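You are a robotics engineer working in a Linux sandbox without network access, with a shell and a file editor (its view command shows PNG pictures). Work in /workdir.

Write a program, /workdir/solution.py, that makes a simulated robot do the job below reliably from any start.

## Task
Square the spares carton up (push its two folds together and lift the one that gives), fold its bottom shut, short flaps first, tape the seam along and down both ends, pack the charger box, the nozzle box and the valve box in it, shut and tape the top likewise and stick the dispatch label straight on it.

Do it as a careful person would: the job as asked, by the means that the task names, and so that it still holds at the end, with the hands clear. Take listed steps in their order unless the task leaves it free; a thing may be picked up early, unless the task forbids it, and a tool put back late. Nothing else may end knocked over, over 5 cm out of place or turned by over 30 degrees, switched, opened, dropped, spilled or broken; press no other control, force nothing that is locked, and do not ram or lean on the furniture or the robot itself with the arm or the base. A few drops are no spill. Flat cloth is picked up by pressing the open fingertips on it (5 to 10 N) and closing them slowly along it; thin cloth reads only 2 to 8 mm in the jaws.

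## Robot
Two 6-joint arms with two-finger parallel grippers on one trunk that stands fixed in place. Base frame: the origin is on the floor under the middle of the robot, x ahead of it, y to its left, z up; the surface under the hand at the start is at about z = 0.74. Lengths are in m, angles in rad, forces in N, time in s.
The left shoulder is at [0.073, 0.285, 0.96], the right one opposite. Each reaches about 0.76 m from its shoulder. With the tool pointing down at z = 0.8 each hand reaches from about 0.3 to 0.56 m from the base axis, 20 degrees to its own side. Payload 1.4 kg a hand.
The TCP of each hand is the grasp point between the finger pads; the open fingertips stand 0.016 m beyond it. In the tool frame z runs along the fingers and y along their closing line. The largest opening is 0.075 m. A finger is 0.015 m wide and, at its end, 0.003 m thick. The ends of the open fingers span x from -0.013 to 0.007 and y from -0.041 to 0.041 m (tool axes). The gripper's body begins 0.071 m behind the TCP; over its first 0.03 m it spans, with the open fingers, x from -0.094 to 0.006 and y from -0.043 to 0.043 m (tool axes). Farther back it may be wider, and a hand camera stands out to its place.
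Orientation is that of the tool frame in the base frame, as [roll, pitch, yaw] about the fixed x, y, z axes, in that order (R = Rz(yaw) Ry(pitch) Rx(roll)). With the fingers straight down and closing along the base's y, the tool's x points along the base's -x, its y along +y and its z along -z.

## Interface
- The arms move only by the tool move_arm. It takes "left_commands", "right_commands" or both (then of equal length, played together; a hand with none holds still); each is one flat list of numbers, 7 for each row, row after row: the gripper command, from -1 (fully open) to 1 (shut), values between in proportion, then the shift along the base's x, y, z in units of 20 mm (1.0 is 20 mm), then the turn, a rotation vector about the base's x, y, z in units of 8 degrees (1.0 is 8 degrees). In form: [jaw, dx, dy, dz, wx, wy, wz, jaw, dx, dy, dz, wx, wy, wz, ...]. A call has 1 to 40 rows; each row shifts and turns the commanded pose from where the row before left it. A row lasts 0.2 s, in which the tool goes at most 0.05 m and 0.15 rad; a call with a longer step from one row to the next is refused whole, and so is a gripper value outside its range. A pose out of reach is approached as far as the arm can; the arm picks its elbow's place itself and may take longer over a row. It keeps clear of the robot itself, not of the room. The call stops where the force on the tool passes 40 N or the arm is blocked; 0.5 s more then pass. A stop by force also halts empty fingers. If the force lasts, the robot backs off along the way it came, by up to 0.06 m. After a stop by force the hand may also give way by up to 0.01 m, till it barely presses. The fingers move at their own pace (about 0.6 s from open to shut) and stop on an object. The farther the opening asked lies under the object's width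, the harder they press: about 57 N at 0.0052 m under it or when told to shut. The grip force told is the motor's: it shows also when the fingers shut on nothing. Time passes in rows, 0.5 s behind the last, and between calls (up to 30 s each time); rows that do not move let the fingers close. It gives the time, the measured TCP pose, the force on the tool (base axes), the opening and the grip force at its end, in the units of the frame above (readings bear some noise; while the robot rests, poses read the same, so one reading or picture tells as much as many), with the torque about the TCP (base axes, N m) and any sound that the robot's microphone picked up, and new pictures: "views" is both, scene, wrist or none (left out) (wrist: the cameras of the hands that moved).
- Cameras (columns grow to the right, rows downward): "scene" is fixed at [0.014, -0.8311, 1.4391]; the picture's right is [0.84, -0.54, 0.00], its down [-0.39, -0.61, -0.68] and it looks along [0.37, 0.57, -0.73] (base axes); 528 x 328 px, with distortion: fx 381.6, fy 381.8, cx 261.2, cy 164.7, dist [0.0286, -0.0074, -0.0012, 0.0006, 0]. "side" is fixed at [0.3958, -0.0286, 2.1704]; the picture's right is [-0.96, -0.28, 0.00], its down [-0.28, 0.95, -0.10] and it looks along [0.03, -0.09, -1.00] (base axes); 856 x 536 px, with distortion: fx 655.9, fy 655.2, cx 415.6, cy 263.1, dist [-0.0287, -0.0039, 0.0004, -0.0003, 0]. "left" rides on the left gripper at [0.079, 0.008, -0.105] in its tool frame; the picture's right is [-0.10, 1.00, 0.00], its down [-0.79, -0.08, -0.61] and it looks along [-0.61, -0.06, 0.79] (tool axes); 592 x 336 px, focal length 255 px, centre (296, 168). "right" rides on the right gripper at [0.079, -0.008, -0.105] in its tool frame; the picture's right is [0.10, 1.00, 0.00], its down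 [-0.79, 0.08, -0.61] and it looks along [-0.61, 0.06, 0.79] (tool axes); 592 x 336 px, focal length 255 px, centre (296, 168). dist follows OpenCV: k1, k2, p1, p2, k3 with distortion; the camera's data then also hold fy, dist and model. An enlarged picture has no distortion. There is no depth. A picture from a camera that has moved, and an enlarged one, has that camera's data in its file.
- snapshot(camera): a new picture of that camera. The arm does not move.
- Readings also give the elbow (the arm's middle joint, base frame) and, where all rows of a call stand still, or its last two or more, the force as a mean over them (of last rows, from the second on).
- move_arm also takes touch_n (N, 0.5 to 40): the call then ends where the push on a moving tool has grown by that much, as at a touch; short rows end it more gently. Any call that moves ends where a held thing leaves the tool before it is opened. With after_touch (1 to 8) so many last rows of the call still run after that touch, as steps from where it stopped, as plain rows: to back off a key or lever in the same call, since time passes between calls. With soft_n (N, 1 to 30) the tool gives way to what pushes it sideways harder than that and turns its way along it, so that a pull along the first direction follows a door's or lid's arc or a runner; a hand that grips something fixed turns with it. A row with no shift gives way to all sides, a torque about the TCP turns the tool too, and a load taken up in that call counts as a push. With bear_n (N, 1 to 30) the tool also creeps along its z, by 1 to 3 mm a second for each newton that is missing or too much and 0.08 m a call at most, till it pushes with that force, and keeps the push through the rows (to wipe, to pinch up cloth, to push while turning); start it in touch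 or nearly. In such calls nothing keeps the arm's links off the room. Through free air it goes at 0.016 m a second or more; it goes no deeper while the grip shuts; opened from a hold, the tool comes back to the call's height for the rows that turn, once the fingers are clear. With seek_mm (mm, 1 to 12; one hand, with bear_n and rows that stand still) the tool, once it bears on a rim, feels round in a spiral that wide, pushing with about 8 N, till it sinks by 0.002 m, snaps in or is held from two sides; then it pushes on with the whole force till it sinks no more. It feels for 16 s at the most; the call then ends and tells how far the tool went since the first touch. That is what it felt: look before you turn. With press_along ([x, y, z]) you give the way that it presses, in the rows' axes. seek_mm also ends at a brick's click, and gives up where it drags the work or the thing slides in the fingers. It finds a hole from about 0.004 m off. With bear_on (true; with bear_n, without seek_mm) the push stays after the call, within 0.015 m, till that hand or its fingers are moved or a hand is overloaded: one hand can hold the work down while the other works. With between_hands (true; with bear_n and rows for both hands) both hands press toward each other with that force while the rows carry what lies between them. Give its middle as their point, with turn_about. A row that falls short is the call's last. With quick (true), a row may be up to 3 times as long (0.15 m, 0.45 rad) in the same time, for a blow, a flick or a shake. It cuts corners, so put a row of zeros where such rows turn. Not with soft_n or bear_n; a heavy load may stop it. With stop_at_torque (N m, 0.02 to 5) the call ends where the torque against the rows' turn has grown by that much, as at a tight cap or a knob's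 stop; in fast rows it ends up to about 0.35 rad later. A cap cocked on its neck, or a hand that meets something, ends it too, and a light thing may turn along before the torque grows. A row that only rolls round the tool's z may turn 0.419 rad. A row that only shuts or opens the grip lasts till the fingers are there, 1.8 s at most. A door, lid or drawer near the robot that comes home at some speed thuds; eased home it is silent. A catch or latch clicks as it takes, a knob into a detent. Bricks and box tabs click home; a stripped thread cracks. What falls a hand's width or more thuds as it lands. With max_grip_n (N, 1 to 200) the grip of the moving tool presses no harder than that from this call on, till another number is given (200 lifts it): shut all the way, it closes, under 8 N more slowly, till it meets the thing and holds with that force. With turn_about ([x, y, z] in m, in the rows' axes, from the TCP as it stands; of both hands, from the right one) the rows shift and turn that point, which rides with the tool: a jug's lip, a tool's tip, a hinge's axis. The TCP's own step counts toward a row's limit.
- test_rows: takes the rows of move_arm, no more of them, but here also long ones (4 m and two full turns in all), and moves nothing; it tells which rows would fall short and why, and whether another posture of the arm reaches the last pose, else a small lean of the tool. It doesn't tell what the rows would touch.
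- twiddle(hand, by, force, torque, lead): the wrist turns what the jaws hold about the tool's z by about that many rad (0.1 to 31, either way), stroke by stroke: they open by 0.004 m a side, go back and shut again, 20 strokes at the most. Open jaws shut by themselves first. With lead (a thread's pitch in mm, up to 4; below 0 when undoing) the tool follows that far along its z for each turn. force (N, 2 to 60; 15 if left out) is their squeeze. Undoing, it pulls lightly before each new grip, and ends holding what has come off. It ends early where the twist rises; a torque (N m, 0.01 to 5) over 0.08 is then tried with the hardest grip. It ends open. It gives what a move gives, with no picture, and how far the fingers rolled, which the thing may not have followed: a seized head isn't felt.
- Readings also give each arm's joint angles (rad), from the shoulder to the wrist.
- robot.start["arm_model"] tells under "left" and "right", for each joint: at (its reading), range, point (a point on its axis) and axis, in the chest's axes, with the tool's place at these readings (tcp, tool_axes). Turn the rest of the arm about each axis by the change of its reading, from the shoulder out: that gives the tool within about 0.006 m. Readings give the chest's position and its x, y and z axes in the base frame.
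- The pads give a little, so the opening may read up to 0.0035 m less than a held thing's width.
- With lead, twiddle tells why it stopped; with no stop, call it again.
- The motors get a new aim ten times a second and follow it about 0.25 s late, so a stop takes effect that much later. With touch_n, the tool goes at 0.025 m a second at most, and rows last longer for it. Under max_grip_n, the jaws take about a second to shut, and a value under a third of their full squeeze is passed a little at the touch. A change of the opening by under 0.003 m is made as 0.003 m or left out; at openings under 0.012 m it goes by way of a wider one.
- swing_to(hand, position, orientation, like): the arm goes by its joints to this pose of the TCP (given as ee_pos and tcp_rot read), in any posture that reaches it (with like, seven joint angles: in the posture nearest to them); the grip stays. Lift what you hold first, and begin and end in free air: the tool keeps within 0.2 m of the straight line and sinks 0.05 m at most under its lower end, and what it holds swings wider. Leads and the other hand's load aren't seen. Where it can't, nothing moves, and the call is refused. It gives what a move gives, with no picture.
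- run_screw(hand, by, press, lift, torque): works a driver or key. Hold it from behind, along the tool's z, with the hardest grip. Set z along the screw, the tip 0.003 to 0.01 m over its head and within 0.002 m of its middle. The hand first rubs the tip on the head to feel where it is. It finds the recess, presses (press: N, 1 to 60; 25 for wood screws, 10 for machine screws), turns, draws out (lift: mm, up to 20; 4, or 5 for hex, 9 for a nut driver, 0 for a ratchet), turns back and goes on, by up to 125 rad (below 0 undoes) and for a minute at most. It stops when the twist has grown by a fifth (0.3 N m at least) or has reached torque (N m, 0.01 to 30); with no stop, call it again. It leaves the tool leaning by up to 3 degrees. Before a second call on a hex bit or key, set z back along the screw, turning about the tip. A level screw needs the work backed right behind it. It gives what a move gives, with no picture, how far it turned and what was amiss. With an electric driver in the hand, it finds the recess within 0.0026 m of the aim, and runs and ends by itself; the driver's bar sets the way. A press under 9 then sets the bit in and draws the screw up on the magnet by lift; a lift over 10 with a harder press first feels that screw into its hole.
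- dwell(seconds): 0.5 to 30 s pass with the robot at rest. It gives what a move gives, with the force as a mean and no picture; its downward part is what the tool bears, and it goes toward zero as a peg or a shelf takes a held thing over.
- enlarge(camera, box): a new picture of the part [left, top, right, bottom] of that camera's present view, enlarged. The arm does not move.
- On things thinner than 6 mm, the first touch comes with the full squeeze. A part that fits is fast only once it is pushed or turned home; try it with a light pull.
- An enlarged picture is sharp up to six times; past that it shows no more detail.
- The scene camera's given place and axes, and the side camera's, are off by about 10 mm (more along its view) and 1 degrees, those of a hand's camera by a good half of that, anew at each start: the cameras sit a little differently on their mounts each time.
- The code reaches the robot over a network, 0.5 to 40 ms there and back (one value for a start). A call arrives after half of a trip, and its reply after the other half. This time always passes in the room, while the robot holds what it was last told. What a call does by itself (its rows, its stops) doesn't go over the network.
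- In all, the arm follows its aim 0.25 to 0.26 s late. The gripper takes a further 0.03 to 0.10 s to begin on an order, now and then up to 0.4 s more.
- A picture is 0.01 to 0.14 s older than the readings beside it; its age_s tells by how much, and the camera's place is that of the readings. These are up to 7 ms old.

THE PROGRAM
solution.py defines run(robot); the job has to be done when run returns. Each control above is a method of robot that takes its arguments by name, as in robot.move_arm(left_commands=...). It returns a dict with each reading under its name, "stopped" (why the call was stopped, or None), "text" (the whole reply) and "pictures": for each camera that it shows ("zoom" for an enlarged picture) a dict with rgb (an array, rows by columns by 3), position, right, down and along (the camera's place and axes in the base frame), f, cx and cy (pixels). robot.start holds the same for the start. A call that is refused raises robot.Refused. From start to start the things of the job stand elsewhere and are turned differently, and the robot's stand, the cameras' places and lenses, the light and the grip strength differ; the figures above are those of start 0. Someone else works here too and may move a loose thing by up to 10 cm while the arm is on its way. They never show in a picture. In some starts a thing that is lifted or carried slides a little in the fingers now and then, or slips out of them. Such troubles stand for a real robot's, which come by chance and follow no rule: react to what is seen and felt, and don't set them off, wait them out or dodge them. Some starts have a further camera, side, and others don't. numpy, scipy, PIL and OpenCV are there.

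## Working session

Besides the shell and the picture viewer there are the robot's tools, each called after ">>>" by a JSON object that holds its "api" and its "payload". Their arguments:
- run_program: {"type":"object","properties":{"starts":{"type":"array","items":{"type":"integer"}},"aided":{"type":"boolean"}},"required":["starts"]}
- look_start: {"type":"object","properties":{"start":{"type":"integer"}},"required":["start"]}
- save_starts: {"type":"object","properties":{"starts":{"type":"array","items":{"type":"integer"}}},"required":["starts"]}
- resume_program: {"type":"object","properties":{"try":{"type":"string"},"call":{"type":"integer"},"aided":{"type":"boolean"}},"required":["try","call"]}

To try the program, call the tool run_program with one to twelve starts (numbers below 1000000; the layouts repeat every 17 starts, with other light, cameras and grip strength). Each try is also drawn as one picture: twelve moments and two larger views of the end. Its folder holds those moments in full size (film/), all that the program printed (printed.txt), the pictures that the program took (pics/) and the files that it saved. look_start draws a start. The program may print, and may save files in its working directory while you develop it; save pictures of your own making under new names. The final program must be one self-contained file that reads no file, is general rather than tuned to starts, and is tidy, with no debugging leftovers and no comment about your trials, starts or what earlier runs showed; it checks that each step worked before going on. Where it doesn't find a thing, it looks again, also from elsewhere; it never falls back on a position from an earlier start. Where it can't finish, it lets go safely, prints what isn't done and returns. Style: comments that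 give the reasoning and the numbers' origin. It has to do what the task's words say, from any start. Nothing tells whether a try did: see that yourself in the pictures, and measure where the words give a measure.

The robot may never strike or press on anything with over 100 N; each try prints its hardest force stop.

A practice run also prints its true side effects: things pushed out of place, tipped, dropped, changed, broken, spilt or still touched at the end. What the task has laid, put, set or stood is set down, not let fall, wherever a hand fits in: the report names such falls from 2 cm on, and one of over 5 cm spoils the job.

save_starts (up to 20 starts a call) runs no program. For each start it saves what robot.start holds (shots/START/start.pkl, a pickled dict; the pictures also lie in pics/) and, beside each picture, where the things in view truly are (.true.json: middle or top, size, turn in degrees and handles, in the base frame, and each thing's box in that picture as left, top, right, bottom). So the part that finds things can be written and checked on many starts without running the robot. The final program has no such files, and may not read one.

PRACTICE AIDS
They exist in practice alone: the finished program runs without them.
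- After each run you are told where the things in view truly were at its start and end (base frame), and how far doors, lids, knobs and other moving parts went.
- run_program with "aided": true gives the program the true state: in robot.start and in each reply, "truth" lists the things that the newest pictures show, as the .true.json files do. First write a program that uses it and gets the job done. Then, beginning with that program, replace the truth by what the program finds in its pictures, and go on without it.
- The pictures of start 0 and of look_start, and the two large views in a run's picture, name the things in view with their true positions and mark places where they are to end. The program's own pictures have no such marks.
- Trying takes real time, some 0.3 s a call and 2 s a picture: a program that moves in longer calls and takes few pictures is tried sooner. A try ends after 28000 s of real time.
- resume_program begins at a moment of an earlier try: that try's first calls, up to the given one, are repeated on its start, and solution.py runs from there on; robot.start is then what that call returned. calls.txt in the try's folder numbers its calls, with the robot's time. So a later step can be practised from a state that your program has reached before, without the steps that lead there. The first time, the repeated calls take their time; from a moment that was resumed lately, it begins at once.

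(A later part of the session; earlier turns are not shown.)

```bash
cd /workdir; cat src/h_tape.py
```

```text
# ---------------------------------------------------------------------------------------------
# Taping
# ---------------------------------------------------------------------------------------------

GUN_MIDDLE, GUN_WEIGHT = vec(0.015, 0, 0), 5.4
# For taping the gun is held near its middle, with the camera toward the nose; only so can the wrist take it over both ends.
TAPING = new_grasp(vec(-0.049, 0.0175, 0.002), np.eye(3))
# For sliding it over the table, the hand is the other way round, and may lean to reach farther.
SHIFTING = [(abs(aside) / 30 + abs(slant - 25) / 60 - 4 * (along + 0.08), new_grasp(vec(along, 0.0175, 0.002), turn(X, aside) @ frame(vec(sin(slant), 0, cos(slant)), -X)))
            for along in (-0.08, -0.11, -0.135) for slant in (15, 25, 35) for aside in (0, -10, -20)]
# The roller's way from the right end over the top to the left end. Each station gives its middle's place (to the left of the
# top's middle, and above it), the gun's lean (0: nose down, 90: nose back along the seam), and the push (to the left, down).
# Tape sticks where the roller presses with 3 N. At 35 degrees back from a face, the blade cuts it.
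END = LENGTH / 2 + BOARD + ROLLER_RADIUS
BEFORE = (-END - 0.03, -0.05, -12, 0, 0)
UP_THE_END = [(-END, -0.05, -12, 1, 0), (-END, -0.05, -12, 6.5, 0), (-END, -0.03, -9, 6.5, 0), (-END, -0.018, -5, 6, 0), (-END, -0.009, -2, 6, 0),
              (-END, -0.009, -2, 0.5, 0), (-END, 0.02, 2, 0, 0), (-0.114, 0.02, 5, 0, 0), (-0.114, 0.012, 5, 0, 1),
              *[(s, 0.012, 8, 0, 7.5) for s in (-0.114, -0.09, -0.06, -0.03)]]
DOWN_THE_END = [*[(s, 0.012, lean, 0, 7.5) for s, lean in ((-0.01, 18), (0.01, 28), (0.03, 38), (0.05, 47), (0.07, 55), (0.09, 62), (0.104, 66), (0.114, 68))],
                (0.114, 0.012, 68, 0, 0.5), (END + 0.006, 0.016, 70, 0, 0), (END + 0.006, -0.008, 70, 0, 0), (END, -0.008, 70, -1, 0), (END, -0.008, 70, -6.5, 0),
                (END, -0.03, 67, -6.5, 0), (END, -0.057, 64, -6.5, 0)]
CUTTING = [(END, -0.057, lean, -4, 0) for lean in (55, 47, 41, 35)]


def apart(first, last):
    return vec(last["x"] - first["x"], last["y"] - first["y"], wrap(last["yaw"] - first["yaw"]))


def moved(values, by):
    return dict(x=values["x"] + by[0], y=values["y"] + by[1], yaw=values["yaw"] + by[2])


class Taper(Folder):
    """Works the tape gun with the right hand."""

    def carry_gun(self, grasp):
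        arm, (origin, axes) = self.arms["right"], held(grasp)
        self.grasp = grasp
        arm.cargo = np.c_[origin + GUN_SPHERES[:, :3] @ axes.T, GUN_SPHERES[:, 3]]
        arm.weight, arm.weight_at, arm.point = GUN_WEIGHT, origin + axes @ GUN_MIDDLE, origin + axes @ ROLLER

    def station(self, along, height, lean, ahead, down):
        carton = self.carton
        axes = turn(carton.w, -lean) @ np.column_stack([-Z, -carton.u, carton.w])
        return holding(self.grasp, carton.top - carton.u * along + Z * height - axes @ ROLLER, axes, 0, -carton.u * ahead - Z * down)

    def gun_ease(self, grasp, values):
        way = holding(grasp, *lying_gun(values), 0.06)
        return self.comfort("right", [way.back(0.07), way], "gun")

    def keep_home(self):
        """The gun belongs where it lay before the robot touched it; if someone else has moved it since, that place moves along."""
        now = self.things["gun"]
        self.gun_home, self.gun_left = moved(self.gun_home or now, apart(self.gun_left or now, now)), now

    def grip_gun(self, grasp):
        def way(distance):
            return holding(grasp, *lying_gun(self.things["gun"]), 0.06).back(distance)

        self.travel("right", way(0.07))
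        self.glance("gun", "right")
        self.keep_home()
        self.gun_left = None
        self.rig.move(speed=0.06, right=way(0.03))
        self.rig.trim("right")
        self.rig.move(speed=0.05, right=way(0))
        if not 0.017 < self.rig.grip("right", 0) < 0.027:
            raise Trouble("the gun's handle was missed")

    def leave_gun(self, values):
        arm = self.arms["right"]
        arm.let_go()
        self.things["gun"], self.taken = values, None
        self.rig.move(right=arm.here())
        self.rig.grip("right", 0.06)
        self.rig.move(right=arm.here().back(0.07))
        self.refresh("gun")
        self.keep_home()

    def shift_gun(self, goal):
        """Slide the gun over the table to another place."""
        (grasp,), ease = self.choose(lambda grasp: min(self.gun_ease(grasp, values) for values in (self.things["gun"], goal)), SHIFTING)
        self.note("shifting", grasp["at"][0], grasp["tool"][:, 2], ease, truth=False)
        self.grip_gun(grasp)
        first = self.things["gun"]
        self.rig.move(speed=0.06, swivel=20, right=[holding(grasp, *lying_gun(moved(first, share * apart(first, goal)))) for share in (0.33, 0.67, 1)])
        self.leave_gun(goal)

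    def gun_place(self, sideways):
        """The nearest place, by one of these steps to the left, from which the gun can be taken for taping; and how well."""
        def score(goal):
            sweep = [b.corners() for f in (0.5, 1) for b in obstacle("gun", moved(first, f * apart(first, goal)))]
            return min(self.gun_ease(TAPING, goal), self.room(np.vstack(sweep), "gun") / 0.03, (self.on_table(vec(goal["x"], goal["y"])) - 0.1) / 0.05)

        first = self.things["gun"]
        (goal,), ease = self.choose(score, [(2 * np.hypot(dx, dy) + abs(twist) / 150, moved(first, (dx, dy, twist)))
                                            for dx in (0, -0.04, -0.08, -0.12) for dy in sideways for twist in range(-20, 61, 10)])
        self.note("shift gun", np.array([goal[k] - first[k] for k in NEAR_SPREAD]), ease, truth=False)
        return goal

    def clear_gun(self):
        """The gun goes to 0.66 m on the right: clear of the flat carton and a hand, and still well on the table."""
        step = -0.66 - self.things["gun"]["y"]
        if step < -0.03:
            self.shift_gun(self.gun_place([step]))
        return step < -0.03

    def ready_gun(self):
        """Where the wrist cannot roll or reach as far as the taping grip needs, the gun is first shifted on the table."""
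        self.park("left")
        self.refresh("gun")
        if self.gun_ease(TAPING, self.things["gun"]) < 0.3:
            self.shift_gun(self.gun_place((-0.04, 0, 0.04)))

    def tidy_gun(self):
        """Slide the gun back to where it belongs."""
        self.refresh("gun")
        self.keep_home()
        off = apart(self.things["gun"], self.gun_home)
        self.gun_tidy = norm(off[:2]) < 0.02 and abs(off[2]) < 10
        if not self.gun_tidy:
            self.shift_gun(self.gun_home)

    def take_gun(self):
        self.grip_gun(TAPING)
        self.taken = "gun", "right", self.things.pop("gun"), None
        self.carry_gun(TAPING)
        self.rig.move(speed=0.06, right=self.arms["right"].here().shifted(Z * 0.07))

    def see_gun(self):
        self.carry_gun(self.see_held("right", self.grasp, gun_parts))

    def return_gun(self):
        origin, axes = lying_gun(self.taken[2])
        self.travel("right", holding(self.grasp, origin + Z * 0.07, axes))
        self.see_gun()
        self.rig.move(speed=0.06, right=holding(self.grasp, origin + Z * 0.012, axes))
        self.rig.trim("right")
        self.rig.move(speed=0.03, right=holding(self.grasp, origin - Z * 0.003, axes))
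        self.leave_gun(self.taken[2])

    def roll(self, stations):
        """Take the roller through stations, while the left hand bears down on the carton and takes half of the sideways push.
        Where the roller presses, it shows how far the face lies from where it was thought; the later stations allow for that.
        Friction and the tape's pull hold the roller back, so its aim is moved on by as much as it stays behind."""
        (left, right), lead = self.arms.values(), np.zeros(3)
        for station in stations:
            way = self.station(*station)
            free = np.array([d for d, force in zip((self.carton.u, Z), station[3:]) if not force])
            lead = lead @ free.T @ free
            for _ in range(4):
                self.rig.move(speed=0.04, swivel=20, right=Way(way.p + self.felt_off + lead, way.R, 0, right.bearable(way.push)),
                              left=left.here(push=left.bearable(vec(*-way.push[:2] / 2, -10))))
                miss = right.miss() + lead
                face = unit(way.push) * (miss @ unit(way.push)) if norm(way.push) > 5 else np.zeros(3)
                self.felt_off = np.clip(self.felt_off + face, -0.015, 0.015)
                if max(norm(free @ miss), norm(face)) < 0.004:
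                    break
                lead = np.clip(lead - 0.7 * miss @ free.T @ free, -0.025, 0.025)
            self.note(" .", np.array(station), *[np.round(vec(-self.carton.u @ m, self.carton.w @ m, m[2]) * 1e3) for m in (miss, self.felt_off)], _, truth=False)
            if norm(miss) > 0.025 or norm(left.miss()) > 0.03 or not right.holds():
                raise Trouble("the roller is off its way")

    def feel_top(self):
        """The height of the top for the laden hand, by a touch with the roller beside the seam."""
        right, way = self.arms["right"], self.station(-0.095, 0.012, 0, 0, 0).shifted(-0.06 * self.carton.w)
        self.travel("right", way.shifted(Z * 0.04))
        self.see_gun()
        way = self.station(-0.095, 0.012, 0, 0, 0).shifted(-0.06 * self.carton.w)
        self.rig.move(speed=0.05, right=[way, Way(way.p, way.R, 0, -5 * Z)], wait=0.2)
        self.felt_off = Z * np.clip(right.miss()[2], -0.015, 0.015)
        self.note("top", self.felt_off, truth=False)
        self.rig.move(right=[way, way.shifted(Z * 0.04)])

    def anchor(self, ways):
        """The left hand's shut fingertips on the far flap, out of the way of the gun as the right hand takes these waypoints."""
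        carton = self.carton

        def way(along, R):
            return tip_at(carton.top + carton.u * along + carton.w * 0.062 + Z * 0.004, R, 0, -7 * Z)

        options = [(cost + abs(along + 0.05), along, R) for cost, R in hand_options(carton.yaw - 38, 55, -30, (10, 8, 15)) for along in (-0.07, -0.04)]
        best, ease = self.choose(lambda *o: self.comfort("left", [way(*o)] * len(ways), "carton", touched=carton.blocks(), beside=ways), options)
        self.note("anchor", best[0], wrap(bearing(best[1][:, 2]) - carton.yaw), ease, truth=False)
        return way(*best)

    def tape(self):
        """Tape the seam in one stroke: up the right end, along the top and down the left end."""
        left, right = self.arms.values()
        self.ready_gun()
        self.carry_gun(TAPING)      # for planning only
        self.hold_shut(self.station(*UP_THE_END[-1]))
        right.let_go()
        self.take_gun()
        self.feel_top()
        self.travel("right", self.station(*BEFORE))
        self.see_gun()
        self.rig.move(right=self.station(*BEFORE))
        self.rig.trim("right")
        self.roll(UP_THE_END)
        self.note("up")
        anchor = self.anchor([self.station(*s) for s in DOWN_THE_END + CUTTING])
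        self.rig.move(left=[left.here(), left.here().shifted(Z * 0.03), anchor.shifted(Z * 0.03), anchor.shifted(0), anchor])
        self.note("anchored")
        self.felt_off *= Z
        self.roll(DOWN_THE_END)
        self.rig.heard = ""
        for station in CUTTING:
            if "snap" not in self.rig.heard:
                self.roll([station])
        self.rig.move(speed=0.06, right=[right.here(), right.here().shifted(-0.025 * self.carton.u)])
        self.rig.move(left=[left.here(), left.here().shifted(Z * 0.05)])
        self.note("taped")
        self.park("left")
        self.return_gun()

    def tape_seen(self, views):
        """How much redder than the card beside it the seam looks at best: at points along the top, and down each end.
        It is NaN where no view shows it."""
        carton = self.carton
        spots = [(carton.top + carton.u * s, Z) for s in np.arange(-0.11, 0.111, 0.01)] \
            + [(carton.top + side * carton.u * (LENGTH / 2 + BOARD) - Z * depth, side * carton.u) for side in (-1, 1) for depth in (0.015, 0.025, 0.035)]
        points, normals = map(np.array, zip(*spots))
        best = np.full(len(points), np.nan)
        for view in views:
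            view.screens = self.blocks("carton")
            redness = cv2.GaussianBlur(np.log((view.rgb[..., 0] + 10.0) / (view.rgb[..., 2] + 10.0)), (0, 0), 1)
            for side in (-1, 1):
                pairs = points[:, None] + vec(0.008, 0.05)[:, None] * side * carton.w
                seen = view.sees(pairs).all(1) & ((unit(view.pose()[0] - points) * normals).sum(1) > 0.25)
                best = np.fmax(best, np.where(seen, sample(redness, view.project(pairs)) @ vec(1, -1), np.nan))
        return best

    def is_taped(self):
        """Whether the long flaps are down, and tape shows all along the seam and 35 mm down both ends."""
        views = []
        for count in (1, 3):
            for hand, arm in self.arms.items():
                outward = self.carton.u * arm.side
                views += self.zooms(self.carton.centre, 0.25) + self.look(hand, self.carton.centre + outward * 0.1, 0.3, count, (25, 40, 55), outward)
            self.refit("carton", views)
            redder = self.tape_seen(views)
            self.note("tape", " ".join("%.0f" % (10 * v) for v in redder), truth=False)
            if (redder > 0.18).all():       # tape gives 0.3 to 0.7, bare card under 0.1
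                break
        return not (redder <= 0.18).any() and min(self.carton.values[name] for name in LONGS) > 80

    def seal(self):
        """Tape the seam; if that leaves a gap, the next strip will go over this one."""
        self.tape()
        if not self.is_taped():
            raise Trouble("the tape has gaps")
        self.taped += 1
```

```bash
cd /workdir; cat src/i_pack.py
```

```text
# ---------------------------------------------------------------------------------------------
# Turning the carton over, and packing it
# ---------------------------------------------------------------------------------------------

PIVOT = vec(0, -0.06, -0.02)    # where the upturned carton is taken between two fingertips: level with its centre of mass
FLOOR = TABLE + 2 * BOARD
BOX_GRIP = 12                   # N: ample for 0.3 kg, and no danger to a light box
# The boxes' places across the carton: two side by side, and the third on top of the first.
# All go into the right part, to leave room for creasing the left flap.
SLOTS = (-0.036, 0.038, -0.026)


def box_grasp(name, slant, facing):
    """Across the box's width, 6 mm under its top, the fingers slanted along its length."""
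    return new_grasp(Z * (BOXES[name][0][2] / 2 - 0.006), turn(Y, -slant) @ frame(-Z, -facing * X))


def picking(values, grasp, twist, aside):
    """Waypoints down to a box on the table, from either end (twist). If the hand leans aside, the box tilts to fit the jaws."""
    block = box_block(values)
    axes = block.axes @ turn(Z, twist)
    way = Way(holding(grasp, block.centre, axes).p, axes @ turn(X, aside) @ grasp["tool"], min(2 * block.half[1] + 0.024, OPEN))
    return [way.back(0.05).shifted(Z * 0.02), way.back(0.025), way]


class Packer(Taper):
    """Turns the carton onto its taped bottom and fills it."""

    @staticmethod
    def swinging(carton, goal, hand, R):
        """One hand's waypoints for laying the carton down at goal: to the end wall, the squeeze, the swing, and away."""
        side = 1 if hand == "right" else -1
        first, last = carton.centre + carton.axes @ PIVOT, goal.centre - goal.axes @ PIVOT
        clear = TABLE + norm(PIVOT + vec(0, -WIDTH / 2 - BOARD, carton.foot))       # at this height its foot leaves the table

        def way(pivot, held, gap, force=0.0, lift=0.0):
            outward = held.u * side
            return tip_at(pivot + outward * (LENGTH / 2 + BOARD + 0.003 + gap), turn(Z, held.yaw - carton.yaw) @ R, 0, Z * lift - outward * force)

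        return [way(first + Z * 0.03, carton, 0.04), way(first, carton, 0.015), way(first, carton, 0, 1), way(first, carton, 0, 6),
                way(vec(*(first + 0.03 * carton.w)[:2], clear), carton, 0, 6, 0.7), way(vec(*last[:2], clear + 0.004), goal, 0, 6, 0.7),
                way(last, goal, 0, 6), way(last, goal, 0), way(last + Z * 0.02, goal, 0.04)]

    def lay_down(self):
        """Lift the carton between two fingertips near its front, so that it swings onto its back wall, open toward the robot."""
        def ease(hand, R):
            ways = self.swinging(carton, goal, hand, R)
            sweep = Block(carton.centre + carton.axes @ PIVOT, carton.axes, (LENGTH + 2 * BOARD, 0.36, 0.16))
            return min(self.comfort(hand, ways[:4], "carton", touched=[sweep]), self.comfort(hand, ways[4:], "carton"))

        def room(goal):
            return min(1, self.room(np.vstack([goal.points(), goal.points() + goal.w * 0.03 + Z * 0.04]), "carton") / 0.02)

        carton, (x, y) = self.carton, self.spot()
        goals = [(abs(dx - 0.05) * 4 + abs(dy) * 4 + abs(yaw + 74) / 100, carton.but(x=x + dx, y=y + dy, yaw=yaw, lying=True, sealed=True, **dict.fromkeys(FLAPS, 0.0)))
                 for dx in (0.01, 0.03, 0.05, 0.07) for dy in (-0.03, 0, 0.03) for yaw in (-82, -74, -66)]
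        (goal,), goal_ease = self.choose(lambda goal: min(room(goal), self.plan_rearing(goal)[0] + 0.3), goals)
        turns = {}
        for hand, toward in zip(HANDS, (0, 160)):
            (turns[hand],), hand_ease = self.choose(lambda R: ease(hand, R), hand_options(carton.yaw + toward, 46, 0, (20, 8, 45)))
            self.note("swing", hand, wrap(bearing(turns[hand][:, 2]) - carton.yaw), np.degrees(np.arccos(-turns[hand][2, 2])), hand_ease, goal.centre, goal.yaw, goal_ease, truth=False)
        for hand in HANDS:
            self.travel(hand, self.swinging(carton, goal, hand, turns[hand])[0])
        self.glance("carton", *HANDS)
        ways = {hand: self.swinging(self.carton, goal, hand, turns[hand]) for hand in HANDS}
        self.maybe = [self.carton.values, goal.values]
        for first, last, wait in ((1, 2, 0), (2, 4, 0.4), (4, 6, 1.5), (6, 7, 0.4)):
            self.rig.move(speed=0.05, wait=wait, **{hand: way[first:last] for hand, way in ways.items()})
            self.note(" .", norm(self.arms["left"].tip() - self.arms["right"].tip()))
            if first == 1:
                self.rig.trim(*HANDS)
            elif abs(norm(self.arms["left"].tip() - self.arms["right"].tip()) - LENGTH - 0.012) > 0.02:
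                raise Trouble("the carton is not between the fingertips")
        self.things["carton"] = goal.values
        self.rig.move(speed=0.05, **{hand: way[7:] for hand, way in ways.items()})
        self.see_carton()

    def entering(self, name, grasp, along, slant, facing, tilt, twist):
        """Waypoints from above the flaps down to the box's place. The hand is wider than a box, so it tilts toward the middle;
        the box then lands on an edge."""
        carton, across, (origin, axes) = self.carton, SLOTS[len(self.packed)], held(grasp)
        support = FLOOR + (BOXES[self.packed[0]][0][2] if len(self.packed) == 2 else 0)
        upright = turn(carton.w, -slant) @ frame(-Z, -facing * carton.u)
        R = turn(Z, twist) @ turn(carton.u, tilt * np.sign(across)) @ upright
        length, _, height = np.abs(carton.axes.T @ R @ axes) @ BOXES[name][0] / 2
        middle = vec(*carton.centre[:2], support + height) + carton.u * min(along, LENGTH / 2 - 0.011 - length)
        way = Way(middle + carton.w * across - R @ origin, R, BOXES[name][0][1] + 0.009)
        above = Way(vec(*middle[:2] - 0.015 * carton.u[:2], carton.top[2] + FLAP + height + 0.03) - upright @ origin, upright, way.jaw)
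        return [above] + [way.shifted(Z * h) for h in (0.13, 0.07, 0.02, 0)]

    def entries(self, name):
        """The ways of taking this box into the carton: (ease, hand, and the arguments of entering)."""
        found, walls = [], self.carton.blocks()
        for hand, slants, facings in (("right", range(8, 41, 8), (1, -1)), ("left", (32, 40, 48, 56), (1,))):
            for slant in slants:
                for facing in facings:
                    grasp = box_grasp(name, slant, facing)
                    options = [(tilt / 60 + abs(twist) / 60 + (0.06 - along) * 3, along, slant, facing, tilt, twist)
                               for along in (0.015, 0.03, 0.045, 0.06) for tilt in (4, 10, 16) for twist in (-8, 0, 8)]
                    entry, ease = self.choose(lambda *o: self.comfort(hand, self.entering(name, grasp, *o), "carton", name, touched=walls), options)
                    found.append((ease, hand, entry))
        best = max(ease for ease, _, _ in found)
        return [entry for entry in found if entry[0] >= min(0.4, best)]

    def plan_box(self, values, entries):
        """The hand, the pick (grasp, twist, aside) and the entry that suit a box at this place best, and how well they do."""
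        name, options = values["name"], {}
        for entry_ease, hand, entry in entries:
            for off, twist, aside in product((0, -8, 8, -16), (0, 180), (0, -12, 12)):
                key, cost = (hand, entry[1] + off, entry[2], twist, aside), (1 - entry_ease) / 3 + abs(off) / 40 + abs(aside) / 40
                if cost < options.get(key, (9,))[0]:
                    options[key] = cost, hand, (box_grasp(name, *key[1:3]), twist, aside), entry
        return self.choose(lambda hand, pick, _: self.comfort(hand, picking(values, *pick), name), options.values())

    def plan_relay(self, name, entries):
        """The left hand's pick, a free place from which the box can be packed, and the twist to set it down with."""
        def putting(goal):
            return self.choose(lambda pick, twist: self.comfort("left", picking(goal, pick[0], twist, 0), name),
                               [(1 - merit, pick, twist) for merit, pick in picks for twist in (0, 180)])

        def score(goal):
            rim = box_block(goal).spheres(0.015)[:, :3]
            room = min(self.room(rim, name), self.on_table(rim).min()) / 0.028
            if room < 1 or putting(goal)[1] < 0.3:
                return min(room, 1) - 9
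            return min(self.plan_box(goal, entries)[1] / 0.7, 1)

        picks = [(box_grasp(name, slant, 1), twist, aside) for slant, twist, aside in product(range(-24, 61, 12), (0, 180), range(-24, 25, 12))]
        picks = [(self.comfort("left", picking(self.things[name], *pick), name) - abs(pick[2]) / 60, pick) for pick in picks]
        picks = sorted(picks, key=lambda pair: -pair[0])[:8]
        goals = [(np.hypot(x - 0.38, y - 0.02) + abs(yaw + 20) / 500, dict(name=name, x=x, y=y, yaw=yaw))
                 for x, y, yaw in product(np.arange(0.22, 0.6, 0.035), np.arange(-0.1, 0.25, 0.035), range(-100, 80, 30))]
        (goal,), ease = self.choose(score, goals)
        (pick, twist), _ = putting(goal)
        return pick, goal, twist, min(ease, self.comfort("left", picking(self.things[name], *pick), name))

    def take_box(self, hand, name, pick):
        arm, (_, width, _), grasp = self.arms[hand], BOXES[name][0], pick[0]
        self.park(self.other(hand).name)
        self.travel(hand, picking(self.things[name], *pick)[0])
        self.glance(name, hand)
        _, near, way = picking(self.things[name], *pick)
        self.rig.move(speed=0.06, **{hand: near})
        self.rig.trim(hand)
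        self.rig.move(speed=0.05, **{hand: way})
        self.note("take", arm.miss())
        if abs(self.rig.grip(hand, 0, BOX_GRIP) - width) > 0.008:
            raise Trouble(f"the {name} was missed")
        arm.cargo, arm.weight, arm.weight_at = Block(*held(grasp), BOXES[name][0]).spheres(0.018), 1.5, held(grasp)[0]
        self.taken = name, hand, self.things.pop(name), pick
        self.rig.move(speed=0.06, **{hand: arm.here().shifted(Z * 0.06)})

    def see_box(self, hand):
        name, _, _, (grasp, _, _) = self.taken
        return self.see_held(hand, grasp, lambda centre, axes: box_parts(name, centre, axes))

    def set_down(self, hand, ways):
        """Lower a box along these waypoints, let go of it once it bears, and leave by the same way."""
        arm, shut = self.arms[hand], [Way(way.p, way.R) for way in ways]
        try:
            self.rig.move(speed=0.07, **{hand: shut[:-1]})
            self.rig.trim(hand)
            self.rig.move(speed=0.04, **{hand: Way(shut[-1].p, shut[-1].R, None, -Z * (arm.weight + 0.5))}, wait=0.2)
            self.note("down", arm.miss())
            if arm.miss()[2] > 0.018:
                raise Trouble("something is in the box's way")
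            arm.let_go()
            self.rig.move(**{hand: shut[-1]})
            self.rig.grip(hand, ways[-1].jaw)
        finally:
            self.rig.move(speed=0.08, **{hand: [way for way in shut[-2:0:-1] if way.p[2] > arm.here().p[2]] + shut[:1]})
        self.taken = None

    def put_box(self, hand, values, twist, aside=0):
        """Set the held box down on the table."""
        way = picking(values, self.taken[3][0], twist, aside)[-1]
        self.travel(hand, way.shifted(Z * 0.06, 0))
        way = picking(values, self.see_box(hand), twist, aside)[-1]
        self.set_down(hand, [way.shifted(Z * h) for h in (0.06, 0.015, 0)])
        self.things[values["name"]] = values

    def pack_box(self, name):
        """Put a box into the carton; if no grasp serves at both ends, the left hand first moves it to a better place."""
        self.refresh(name)
        entries = self.entries(name)
        (hand, pick, entry), ease = self.plan_box(self.things[name], entries)
        self.note("box", name, hand, np.array(entry), pick[1:], ease, truth=False)
        if ease < 0.3:
            pick, goal, twist, ease = self.plan_relay(name, entries)
            self.note("relay", goal["x"], goal["y"], goal["yaw"], pick[1:], ease, truth=False)
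            self.take_box("left", name, pick)
            self.put_box("left", goal, twist)
            self.refresh(name)
            (hand, pick, entry), ease = self.plan_box(self.things[name], entries)
            self.note("box", hand, np.array(entry), pick[1:], ease, truth=False)
        self.take_box(hand, name, pick)
        self.travel(hand, self.entering(name, pick[0], *entry)[0], jaw=0)
        self.glance("carton", hand)
        self.set_down(hand, self.entering(name, self.see_box(hand), *entry))
        self.things[name] = dict(name=name, **{key: self.carton.values[key] for key in NEAR_SPREAD})
        if not self.check_in(name, hand):
            raise Trouble(f"the {name} does not show in the carton")

    def check_in(self, name, hand="right"):
        """Look down into the carton; a box counts as packed if a quarter of its top's area shows there in its paint."""
        carton, (size, paint) = self.carton, BOXES[name]
        grid = np.stack(np.meshgrid(np.arange(-0.112, 0.113, CELL), np.arange(-0.076, 0.077, CELL), [0]), -1).reshape(-1, 3)
        points = vec(*carton.centre[:2], FLOOR + 0.04) + grid @ carton.axes.T
        for count in (1, 3):
            for view in self.look(hand, points.mean(0) + 0.03 * carton.u, 0.32, count, (70, 85)):
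                view.screens = carton.blocks()
                area = sample(view.paint(paint), view.project(points[view.sees(points)])).sum() * CELL ** 2
                self.note("inside", name, area / size[0] / size[1], truth=False)
                if area > 0.25 * size[0] * size[1]:
                    del self.things[name]
                    self.packed.append(name)
                    return True
        return False
```

```bash
cd /workdir; cat src/j_label.py; cat dev/h.py dev/W dev/R dev/V dev/G dev/S
```

```text
# ---------------------------------------------------------------------------------------------
# The label
# ---------------------------------------------------------------------------------------------

NIP = 0.014         # the fingertips come this far over the label's end; 20 mm of it stand out from the feeder
LANE = 0.044        # from the seam to the label's middle: it lies along one long flap, as the leaflet shows


def label_model(values):
    return [(top_face(placed(values, (0, 0), (*LABEL, values["height"]))), "white")]


def spine(droop):
    """Four points along the middle of the label as it hangs from one end, in its own axes. It bends like a beam."""
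    return np.cumsum([np.zeros(3)] + [LABEL[0] / 3 * vec(cos(a), 0, -sin(a)) for a in droop * vec(0.3, 0.85, 1)], axis=0)


def label_parts(origin, axes, droop):
    edges = origin + (spine(droop)[:, None] + np.outer((-0.5, 0.5), Y) * LABEL[1]) @ axes.T
    return [(edges[i:i + 2].reshape(4, 3), "white") for i in range(3)]


def label_grasp(skew, roll):
    """One finger above the label's end and one below. Its free end hangs 18 degrees lower than the fingers point."""
    tool = pointing(skew, 90, roll)
    return dict(new_grasp(X * (NIP - 0.004 * abs(sin(skew))) - tool[:, 2] * TIP, tool), droop=18.0)


class Labeller(Packer):
    """Takes the label off its feeder with the left hand and sticks it on."""

    def see_label(self, views, values, support):
        """The label's values as it lies flat on the feeder or the carton; None if it is not there."""
        for view in views:
            view.screens = self.blocks(support)
        label = fit(views, label_model, values, dict(NEAR_SPREAD, height=0.004))
        self.note("label", vec(*[label[k] for k in ("x", "y", "yaw", "height")]), label.support, label.count, truth=False)
        return label if label.support > 0.5 else None

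    @staticmethod
    def peeling(label, grasp, pitch):
        """Waypoints that bring the open fingers round the label's overhanging end, and lift it off."""
        along, axes = heading(label["yaw"]), turn(Z, label["yaw"]) @ turn(Y, pitch)
        tips = vec(label["x"], label["y"], TABLE + label["height"]) - along * (LABEL[0] / 2 - NIP)
        way = holding(grasp, tips - axes[:, 0] * NIP, axes, 0.022 + pitch * 0.0004)
        return [way.shifted(-0.045 * along), way.shifted(-0.025 * along), way, way.shifted(Z * 0.03, 0), way.shifted(Z * (0.05 + LABEL[0] * sin(pitch + 10)), 0)]

    def laying(self, grasp, side, pitch):
        """Waypoints that set the label's free end on the carton, and then swing the held end down about it to 15 mm above the top."""
        carton = self.carton
        axes = carton.axes @ turn(Y, pitch)
        end, chord = carton.top + carton.w * side * LANE + carton.u * LABEL[0] / 2, axes @ spine(grasp["droop"])[-1]
        ways = [holding(grasp, end - chord + Z * height, axes) for height in (0.05, 0.015, 0)]
        for share in (0.25, 0.5, 0.75, 1):
            slope = np.interp(share, (0, 1), (np.degrees(np.arcsin(-unit(chord)[2])), 10))
            ways.append(holding(grasp, end - (norm(chord) - 0.003 * share) * (carton.u * cos(slope) - Z * sin(slope)), axes))
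        return ways

    def plan_laying(self, grasp):
        def ease(side, pitch):
            ways = self.laying(grasp, side, pitch)
            return self.comfort("left", ways + [ways[-1].shifted(-0.045 * self.carton.u)], "carton", touched=self.carton.blocks())

        return self.choose(ease, [(pitch / 100 + 0.3 * (side < 0), side, pitch) for side in (-1, 1) for pitch in range(20, 56, 5)])

    def plan_peeling(self, label):
        """The grasp and pitch that suit both the feeder and the carton best, and how well they do."""
        def ease(grasp, pitch, laying_ease):
            return min(self.comfort("left", self.peeling(label, grasp, pitch), "feeder", touched=obstacle("feeder", label)[:1]), laying_ease)

        grasps = [(abs(skew) / 100, label_grasp(skew, roll)) for skew in range(-75, 31, 15) for roll in (90, -90)]
        grasps = [(cost, grasp, self.plan_laying(grasp)[1]) for cost, grasp in grasps]
        (grasp, pitch, _), best = self.choose(ease, [(cost + pitch / 80, grasp, pitch, e) for cost, grasp, e in grasps for pitch in range(5, 66, 5)])
        return grasp, pitch, best

    def take_label(self):
        rig, left = self.rig, self.arms["left"]
        self.park("right")
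        guess = dict(self.things["feeder"], height=FEEDER[2])
        middle = vec(guess["x"], guess["y"], TABLE + FEEDER[2])
        views = self.look("left", middle, 0.2, 3, (35, 55, 78))
        self.refit("feeder", views + self.zooms(middle, 0.3))
        label = self.see_label(views, dict(guess, **self.things["feeder"]), "feeder")
        if not label:
            raise Trouble("the label is not on its feeder")
        grasp, pitch, ease = self.plan_peeling(label)
        self.note("peel", grasp["tool"][:, 2], grasp["tool"][:, 0], pitch, ease, truth=False)
        before, near, way, *lifts = self.peeling(label, grasp, pitch)
        self.travel("left", before)
        self.glance("feeder", "left")
        rig.move(speed=0.05, left=near)
        rig.trim("left")
        rig.move(speed=0.03, left=way)
        rig.trim("left")
        rig.grip("left", 0)
        rig.move(speed=0.04, left=lifts)
        origin, axes = held(grasp)
        left.cargo = Block(origin + axes @ vec(0.065, 0, -0.015), axes, (0.11, 0.085, 0.035)).spheres(0.02)
        self.label = grasp

    def see_held_label(self):
        """Measure how the label hangs from the fingers; None if it does not."""
        def model(values):
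            origin, axes = held(values)
            return label_parts(p + R @ origin, R @ axes, values["droop"])

        p, R, _ = self.arms["left"].true()
        middle = model(self.label)[1][0].mean(0)
        views = self.look("right", middle, 0.24, 2, (45, 60, 78), self.carton.u)
        self.glance("carton", "right")
        views += self.zooms(middle, 0.12)
        for view in views:
            view.screens = self.blocks()
        spread = dict(slid=vec(0.006, 0.002, 0.006), turned=vec(0.06, 0.12, 0.06), droop=10)
        best = fit(views, model, self.label, spread)
        self.note("hangs", best["slid"], np.degrees(best["turned"]), best["droop"], best.support, best.count, truth=False)
        return best if best.support > 0.4 else None

    def rubbing(self, side, R):
        """The right hand's waypoints: down onto the label's free half, and then to and fro all over it."""
        carton = self.carton

        def way(along, across, height, force):
            return tip_at(carton.top + carton.u * along + carton.w * (side * LANE + across) + Z * height, R, 0, -Z * force)

        lanes = [way(along, across, 0.002, 4) for i, across in enumerate((0, 0.015, 0.03, -0.015, -0.03)) for along in (0.048, -0.048)[::(-1) ** i]]
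        return [way(0.045, 0, 0.05, 0), way(0.035, 0, 0.012, 0), way(0.035, 0, 0.002, 5)] + lanes

    def steadying(self, side, R):
        """The left fingertips on the top, beyond the label's end."""
        return tip_at(self.carton.top + self.carton.w * side * LANE - self.carton.u * 0.1 + Z * 0.005, R, 0, -5 * Z)

    def plan_rubbing(self, side, last):
        """The right hand's axes for rubbing, while the left hand is at its last waypoint and then steadies the carton."""
        def ease(R):
            ways = self.rubbing(side, R)
            return min(self.comfort("right", part, "carton", touched=self.carton.blocks(), beside=[other])
                       for part, other in ((ways[:3], last), (ways[3:], self.steadying(side, last.R))))

        return self.choose(ease, hand_options(self.carton.yaw + 150, 20, 0, (25, 10, 30)))

    def stick_label(self):
        rig, (left, right) = self.rig, self.arms.values()
        cargo, left.cargo = left.cargo, left.cargo[:0]      # in these plans the label is meant to touch
        (side, pitch), ease = self.plan_laying(self.label)
        (R,), rub_ease = self.plan_rubbing(side, self.laying(self.label, side, pitch)[-1])
        left.cargo = cargo
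        self.note("lay", side, pitch, ease, wrap(bearing(R[:, 2]) - self.carton.yaw), np.degrees(np.arccos(-R[2, 2])), rub_ease, truth=False)
        self.travel("left", self.laying(self.label, side, pitch)[0])
        grasp = self.see_held_label()
        if not grasp:
            raise Trouble("the label is not in the fingers")
        ways, rubs = self.laying(grasp, side, pitch), self.rubbing(side, R)
        holding_down = self.steadying(side, ways[-1].R)
        rig.move(speed=0.05, left=ways[1])
        rig.trim("left")
        left.let_go()
        self.label, self.stuck = None, side
        try:
            rig.move(speed=0.02, left=ways[2])
            rig.move(speed=0.04, left=ways[3:])
            self.travel("right", rubs[0])
            rig.move(speed=0.05, right=rubs[1:3])
        finally:        # the glue holds on the lower finger too, so that is drawn out along the label
            rig.grip("left", 0.013)
            rig.move(speed=0.03, left=left.here().shifted(-0.04 * self.carton.u))
        rig.move(speed=0.05, left=[Way(holding_down.p + Z * 0.01, holding_down.R, 0), holding_down])
        self.rub(rubs)

    def rub(self, ways):
        self.rig.move(speed=0.05, right=ways[3:])
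        self.rig.move(**{hand: [arm.here(), arm.here().shifted(Z * 0.05)] for hand, arm in self.arms.items()})
        self.rubbed = True

    def rub_again(self):
        """Rub the label down, if a mishap came between laying and rubbing it."""
        self.park(*HANDS)
        steadying = self.steadying(self.stuck, pointing(self.carton.yaw, 50))
        (R,), _ = self.plan_rubbing(self.stuck, steadying)
        ways = self.rubbing(self.stuck, R)
        self.travel("left", steadying.shifted(Z * 0.04))
        self.travel("right", ways[0])
        self.glance("carton", *HANDS)
        self.rig.move(speed=0.05, left=[steadying.shifted(Z * 0.01), steadying], right=ways[1:3])
        self.rub(ways)

    def label_angle(self):
        """How far the label on the top is turned from the seam; None if it does not show there."""
        self.park("left")
        x, y, z = self.carton.top + self.carton.w * self.stuck * LANE
        views = self.look("right", vec(x, y, z), 0.25, 2, (60, 78)) + self.zooms(vec(x, y, z), 0.2)
        self.refit("carton", views)
        label = self.see_label(views, dict(x=x, y=y, yaw=self.carton.yaw, height=z - TABLE), "carton")
        return label and wrap(label["yaw"] - self.carton.yaw, 180)
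"""dev harness: builds src/*.py into the module job, logs, pickles"""
import os
os.environ.setdefault('OPENBLAS_NUM_THREADS','1'); os.environ.setdefault('OMP_NUM_THREADS','1')
import sys,glob,pickle,time,types,json,traceback,hashlib
SRC=''.join(open(f).read() for f in sorted(glob.glob('/workdir/src/*.py')))
INRUN='/runs/' in os.getcwd()
path=os.path.abspath('job_src.txt') if INRUN else '/tmp/job_src.py'
open(path,'w').write(SRC)
job=types.ModuleType('job'); sys.modules['job']=job; exec(compile(SRC,path,'exec'),job.__dict__)
from job import *
cv2.setNumThreads(1)
np.set_printoptions(precision=3,suppress=True,linewidth=220,legacy='1.25')
Top=[c for c in job.__dict__.values() if isinstance(c,type) and issubclass(c,Bench)][-1]
def things(r): return {t['name'].replace('spares carton','c'):t for t in r.get('truth') or []}
VERBOSE=[0]; DEV=[]
class Dev:
    """wraps the robot: counts calls, keeps the truth, logs"""
    def __init__(s,robot,n=0):
        s.robot=robot; s.start=robot.start; s.Refused=robot.Refused; s.n=n; s.T=things(robot.start); s.fresh=set(s.T); s.t=robot.start.get('time_s',0); s.f=open('log.txt','w') if INRUN else sys.stdout; s.last=robot.start; DEV.append(s)
    def log(s,*a): print(f'[{s.n} {s.t:.0f}s]',*a,file=s.f); s.f.flush()
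    def __getattr__(s,name):
        def call(**k):
            r=getattr(s.robot,name)(**k); s.n+=1; s.t=r.get('time_s',s.t); s.last=r
            if name in('snapshot','enlarge'): t=things(r); s.T.update(t); s.fresh=set(t)
            x=[l[:90] for l in r['text'].split('\n') if l.lower().startswith(('heard','sound'))]+[l[:5]+l[l.find('(row'):][:110] for l in r['text'].split('\n') if 'out of reach' in l]
            if VERBOSE[0] and name=='move_arm': s.log([l for l in r['text'].split('\n') if not l.startswith(('left_','right_','time_s','chest'))])
            if x: s.log('  ',x)
            return r
        return call
def dump(b,name=None):
    r=b.rig.robot; b.rig.robot=None
    for v in b.first.values(): v.maps={}
    try: pickle.dump((b.__dict__,r.n,r.T),open(name or f'state_{r.n}.pkl','wb'))
    finally: b.rig.robot=r
def old(b):
    c=b.things['carton']; [b.__dict__.setdefault(k,v) for k,v in dict(stuck=0,rubbed=False,label=None,packed=[],taped=0,maybe=[],gun_home=None,gun_left=None,taken=None).items()]; b.taken=b.taken if b.taken and len(b.taken)==4 else None
    if 'table_edges' not in b.__dict__: b.table_edges=np.array([[-1.,0,b.table_edge],[0,1,-.4]])
    if 'gains' not in b.__dict__:
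        b.gains={k:np.ones(3) for k in b.errors}
        for v in b.first.values(): v.gains=b.gains
    if 'rests' in c: r=c.pop('rests'); c.update(lying=r=='lying',sealed=r=='base')
def restore(robot,name):
    D,n,T=pickle.load(open(name if name[0]=='/' else '/workdir/runs/'+name,'rb')); b=Top.__new__(Top); b.__dict__.update(D)
    [a.__dict__.setdefault('unsure',False) for a in b.arms.values()]
    old(b); d=Dev(robot,n); d.T=dict(T,**d.T); b.rig.robot=d; b.rig.read(robot.start); return b,d
def begin(robot):
    """a bench after its survey, from the cache if this start was surveyed before"""
    d=Dev(robot); b=Top(d); f='/workdir/dev/cache/'+hashlib.md5(np.round(robot.start['pictures']['scene']['position'],4).tobytes()).hexdigest()[:8]+'.pkl'
    if os.path.exists(f):
        b.things,e,b.table_edges,T=pickle.load(open(f,'rb')); b.unseen=[]; old(b); d.T=dict(T,**d.T)
        for k in e: b.errors[k][:]=e[k]
    else:
        b.survey(); pickle.dump((b.things,b.errors,b.table_edges,d.T),open(f,'wb')); d.log(compare(b,d.T),b.spot())
    return b,d
JLOG=[]
_call=Rig.call
def call(r,control,**k):
    o=_call(r,control,**k)
    if control=='move_arm' and INRUN:
        for a in r.arms.values():
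            if a.name+'_commands' in k: JLOG.append((r.robot.n,a.name,a.solve(*a.command)[0],a.q,a.aim,a.drift.copy(),a.bias.copy(),a.push,a.weight,sys._getframe(2).f_code.co_name))
        if len(JLOG)%20<2: pickle.dump(JLOG,open('joints.pkl','wb'))
    return o
Rig.call=call
def cstr(T,fresh=None):
    g=lambda n:(T['c '+n]['now'] if 'c '+n in T and (fresh is None or 'c '+n in fresh) else None)
    f=lambda v:'-' if v is None else '%.0f'%v if abs(v)>9 or abs(v)<1 else '%.1f'%v
    t=T.get('c') if fresh is None or 'c' in fresh else None
    sh=[v for v in(g('left wall'),g('right wall')) if v is not None]
    o='sh '+f(sh[0] if sh else None)
    for e in('bottom','top'): o+=' %s '%e[0]+','.join(f(g(f'{k} {e} flap')) for k in('left','right','front','back'))
    if t: o+=' wall(%.3f,%.3f,%.3f) yaw %.0f tilt %.0f'%(*t['centre'],t['yaw'],t['tilt'])
    return o
def note(b,*a,truth=True):
    d=b.rig.robot; o=''
    if a[0]=='DONE' and INRUN: dump(b)
    if truth and INRUN and d.start.get('truth') is not None:
        d.snapshot(camera='side' if 'side' in b.first else 'scene'); o=cstr(d.T,d.fresh)
    d.log(*[round(x,3) if isinstance(x,float) else x for x in a],'|',o,'|',*['%s miss%s felt%s'%(h[0],np.round(r.miss()*1e3).astype(int),np.round(r.felt()).astype(int)) for h,r in b.arms.items() if r.push.any()])
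Bench.note=note
def vstr(f): return ' '.join('%s %s'%(k,('%.3f' if k in'xy' else '%.0f')%v) for k,v in f.items() if isinstance(v,(int,float)) and v)+' (%.2f %d)'%(getattr(f,'support',0),getattr(f,'count',0))
_refit=Bench.refit
def refit(b,name,views,*a,**k):
    old=b.things[name]; ok=_refit(b,name,views,*a,**k); f=b.things[name]; d=b.rig.robot; who=sys._getframe(1).f_code.co_name
    if who=='glance' and (name!=sys._getframe(1).f_locals['target']) and np.hypot(f['x']-old['x'],f['y']-old['y'])<.008: return ok
    d.log(who,name,vstr(f) if ok else 'NOT FOUND','|',cstr(d.T,d.fresh) if name=='carton' else compare(b,d.T,name))
    if INRUN:
        for v in views: v.maps={}
        pickle.dump((name,old,f,views,d.T),open(f'fit_{d.n}{name[0]}.pkl','wb'))
    return ok
Bench.refit=refit
def compare(b,T,only=None):
    o=[]
    for n,tn,dy,per in(('gun','red tape gun',0,360),('feeder','dispatch label',90,360),('leaflet','carton leaflet',90,360),('charger box',0,0,180),('nozzle box',0,0,180),('valve box',0,90,180)):
        t=T.get(tn or n); v=b.things.get(n)
        if only and n!=only: continue
        if t and v: o.append('%s %d,%d,%.0f(%.2f %d)'%(n[:3],(v['x']-t['centre'][0])*1e3,(v['y']-t['centre'][1])*1e3,wrap(v['yaw']-t['yaw']-dy,per),getattr(v,'support',0),getattr(v,'count',0)))
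        elif not v: o.append(n[:3]+' MISSING')
    return ' '.join(o)
def steps(b,d,*names):
    """run steps, saving the state after each"""
    try:
        for n in names:
            getattr(b,n)() if isinstance(n,str) else n(); dump(b); d.log('DONE',n if isinstance(n,str) else '')
    finally: d.log('cpu %.0f'%time.process_time())
def why(b,hand,ways,*without,touched=(),beside=None):
    a=b.arms[hand]; o=[]
    for i,w in enumerate(ways):
        q,sp=a.joints(w); m=np.minimum(q-RANGE[:,0],RANGE[:,1]-q)-vec(0,0,0,0,.25,0); S=a.spheres(q,ways[0].jaw)
        body=np.delete(S,15+np.flatnonzero(hand_spheres(0)[:,2]>TIP-.04),axis=0)
        g={n:min(k.gap(S).min() for k in obstacle(n,v)) for n,v in b.things.items() if n not in without}
        g.update(table=(body[:,2]-body[:,3]).min()-TABLE,self=sphere_gap(S[15:],S[:9]),body=min(k.gap(S[3:]).min() for k in BODY))
        if len(touched): g['touched']=min(k.gap(body).min() for k in touched)
        if beside: ot=b.arms[HANDS[hand=='left']]; bw=beside[min(i,len(beside)-1)]; g['arm']=sphere_gap(S,ot.spheres(ot.joints(bw)[0],beside[0].jaw))
        n=min(g,key=g.get); o.append('J%d %.2f%s %s %d'%(m.argmin()+1,m.min(),' reach %.3f'%sp if sp<.03 else '',n[:5],g[n]*1e3))
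    return ' | '.join(o)

_init=Trouble.__init__
def tinit(s,*a):
    _init(s,*a)
    if DEV: DEV[-1].log('trouble:',str(a[0])[:150],[f'{f.name}:{f.lineno}' for f in traceback.extract_stack()[:-1] if 'job_src' in f.filename][-4:])
Trouble.__init__=tinit

SPLIT=[0]
_move=Rig.move
def move(r,speed=.1,swivel=35,rate=20,wait=0,**ways):
    n=max(len(w) if isinstance(w,list) else 1 for w in ways.values())
    if not SPLIT[0] or n==1: return _move(r,speed,swivel,rate,wait,**ways)
    ways={k:w if isinstance(w,list) else [w] for k,w in ways.items()}
    for i in range(n):
        _move(r,speed,swivel,rate,wait*(i==n-1),**{k:w[min(i,len(w)-1)] for k,w in ways.items()}); SPLIT[0].note('  .',i)
Rig.move=move

def note_gun(b,f,views,hand):
    d=b.rig.robot; p,R,_=b.arms[hand].true(); o,a=held(f); n=min([n for n in ('red tape gun',*BOXES) if n in d.T],key=lambda n:norm(d.T[n]['centre']-p),default=None); t=d.T.get(n)
    d.log('held slid',np.round(f['slid']*1e3),'turned',np.round(np.degrees(f['turned'])),'(%.2f %d)'%(f.support,f.count),'| vs truth',np.round((p+R@o-t['centre'])*1e3) if t and n in d.fresh else '-')
    if INRUN:
        for v in views: v.maps={}
        pickle.dump((f,views,d.T),open(f'gun_{d.n}.pkl','wb'))
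Bench.note_gun=note_gun
def peek(b,tag):
    d=b.rig.robot
    if INRUN:
        v=b.first['side' if 'side' in b.first else 'scene']; b.zooms(b.carton.top+Z*.02,.13); t=d.T.get('dispatch label') or {}
        d.log(tag,t.get('centre'),t.get('yaw'),t.get('tilt'),t.get('foot_top_z'),cstr(d.T,d.fresh)[-42:],*[np.round(a.miss()*1e3) for a in b.arms.values()])
Bench.peek=peek
_post=Arm.posture; BENT=[0]
def posture(a,way):
    q=_post(a,way); t=np.degrees(norm(rotvec(a.true(q)[1]@way.R.T)))
    if t>BENT[0]+2.5 and DEV:
        BENT[0]=t; DEV[-1].log('bent',a.name,round(t),'J%d'%(np.argmin(np.minimum(q-RANGE[:,0],RANGE[:,1]-q)-vec(0,0,0,0,.1,0))+1),[f.name for f in traceback.extract_stack()[:-1] if 'job_src' in f.filename][-3:-1])
    if t<.5 and a.name==getattr(Arm,'last',None): BENT[0]=0
    if t>=.5: Arm.last=a.name
    return q
Arm.posture=posture
def whole(robot,state=None,limit=4):
    """the whole job, with logs; gives up after so many recoveries"""
    if state: b,d=restore(robot,state+'.pkl')
    else: d=Dev(robot); b=Top(d)
    count=[0]; ts=Job.take_stock; sv=Bench.survey
    def take_stock(s):
        count[0]+=1
        if count[0]>limit: raise KeyboardInterrupt
        ts(s); d.log('RECOVERED'); dump(s)
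    def survey(s): sv(s); d.log(compare(s,d.T),np.round(s.spot(),3),np.round(list(s.gains.values()),2)[:,::2].ravel())
    Job.take_stock=take_stock; Bench.survey=survey
    try:
        b.work(b.next_step); left=b.finish(); d.log('END',left,compare(b,d.T,'gun'))
    except KeyboardInterrupt: d.log('GAVE UP')
    except Exception: d.log('CRASH',traceback.format_exc()[-900:])
    d.log('cpu %.0f'%time.process_time())
#!/bin/bash
# W [STATE] [limit]: dev solution.py for the whole job
s=None; [ -n "$1" -a "$1" != - ] && s="'$1'"
printf "import sys; sys.path.insert(0,'/workdir/dev')\nfrom h import *\ndef run(robot): whole(robot,$s,${2:-4})\n" > /workdir/solution.py
#!/bin/bash
# R STATE 'python body' : writes a dev solution.py that restores STATE (or begins, with -)
if [ "$1" = - ]; then init='b,d=begin(robot)'; else init="b,d=restore(robot,'$1.pkl')"; fi
cat > /workdir/solution.py <<F
import sys; sys.path.insert(0,'/workdir/dev')
from h import *
def run(robot):
    try: $init
    except Trouble: return
    def body():
$(echo "$2" | sed 's/^/        /')
    try: body()
    except Trouble: d.log('FAILED'); dump(b)
    except Exception: d.log(traceback.format_exc()[-900:])
F
#!/usr/bin/env python
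"""V RUN: one line of steps for each start, and the troubles"""
import sys,glob,re
for d in sorted(glob.glob(f'/workdir/runs/{sys.argv[1]}*')):
    o=''
    try: L=open(d+'/log.txt').read().split('\n')
    except OSError: continue
    for i,l in enumerate(L):
        m=re.match(r'\[(\d+) (\d+)s\] (.*)',l)
        if not m:
            if l: o+='\n  '+l[:150]
            continue
        n,t,x=m.groups()
        if x.startswith('DONE'): o+=' %s@%s'%(re.sub(r'[\d|]| box','',x[5:]).strip().replace('pack_box ','')[:9],n)
        elif x.startswith('trouble'): o+='\n  !%s %s\n  '%(n,re.sub(r"['\[\]]|work:\d+', ",'',x[9:])[:170])
        elif x.startswith(('END','GAVE','CRASH','RECOV','cpu')): o+=' %s@%s%s'%(x[:150],n,' '+t+'s' if x[0]=='c' else '')
        elif 'thud' in x or 'crack' in x: o+=' (thud %s)'%n
    print(d.split('/')[-1]+':'+o)
#!/usr/bin/env python
"""G RUN from to [width]: the log between two calls, compact"""
import sys,glob,re
d=glob.glob(f'/workdir/runs/{sys.argv[1]}*')[0]; a,b=int(sys.argv[2]),int(sys.argv[3]); W=int(sys.argv[4]) if len(sys.argv)>4 else 190
for l in open(d+'/log.txt'):
    m=re.match(r'\[(\d+) (\d+)s\] (.*)',l)
    if m and a<=int(m[1])<=b and "heard: rip'" not in l:
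        x=m[3]
        for p,q in((r'wall\(([-0-9.]+),([-0-9.]+),([-0-9.]+)\)',r'\1,\2,\3'),('miss|felt',''),(' (left|right) end ',' '),(r'\[ +','['),(r'  +',' '),(r'\. ',' '),(r'\.\]',']'),(r' t -,-,-,-| b -,-,-,-',''),(r'(\| *)+$',''),(r'\| \|','|'),(' tilt 90','')): x=re.sub(p,q,x)
        print(m[1],x[:W])
#!/usr/bin/env python
"""S RUN n [width]: sheet of the last n pictures of a run (or of named ones) -> pics/a.png"""
import sys,glob
from PIL import Image
d=glob.glob(f'/workdir/runs/{sys.argv[1]}*')[0]; a=sys.argv[2:]
fs=sorted(glob.glob(d+'/pics/*.png'),key=lambda f:int(f.split('/')[-1].split('_')[0]))
fs=fs[-int(a[0][1:]):] if a[0][0]=='-' else [glob.glob(d+f'/pics/{int(k):03d}_*.png')[0] if k.isdigit() else d+'/'+k for k in a]
W=560; ims=[Image.open(f).convert('RGB') for f in fs]; ims=[i.resize((W,int(i.height*W/i.width))) for i in ims]
H=max(i.height for i in ims); C=min(len(ims),2 if len(ims)<5 else 3); S=Image.new('RGB',(W*C,H*-(-len(ims)//C)))
for k,i in enumerate(ims): S.paste(i,((k%C)*W,(k//C)*H))
S.save('/workdir/pics/a.png'); print([f.split('/')[-1] for f in fs])
```

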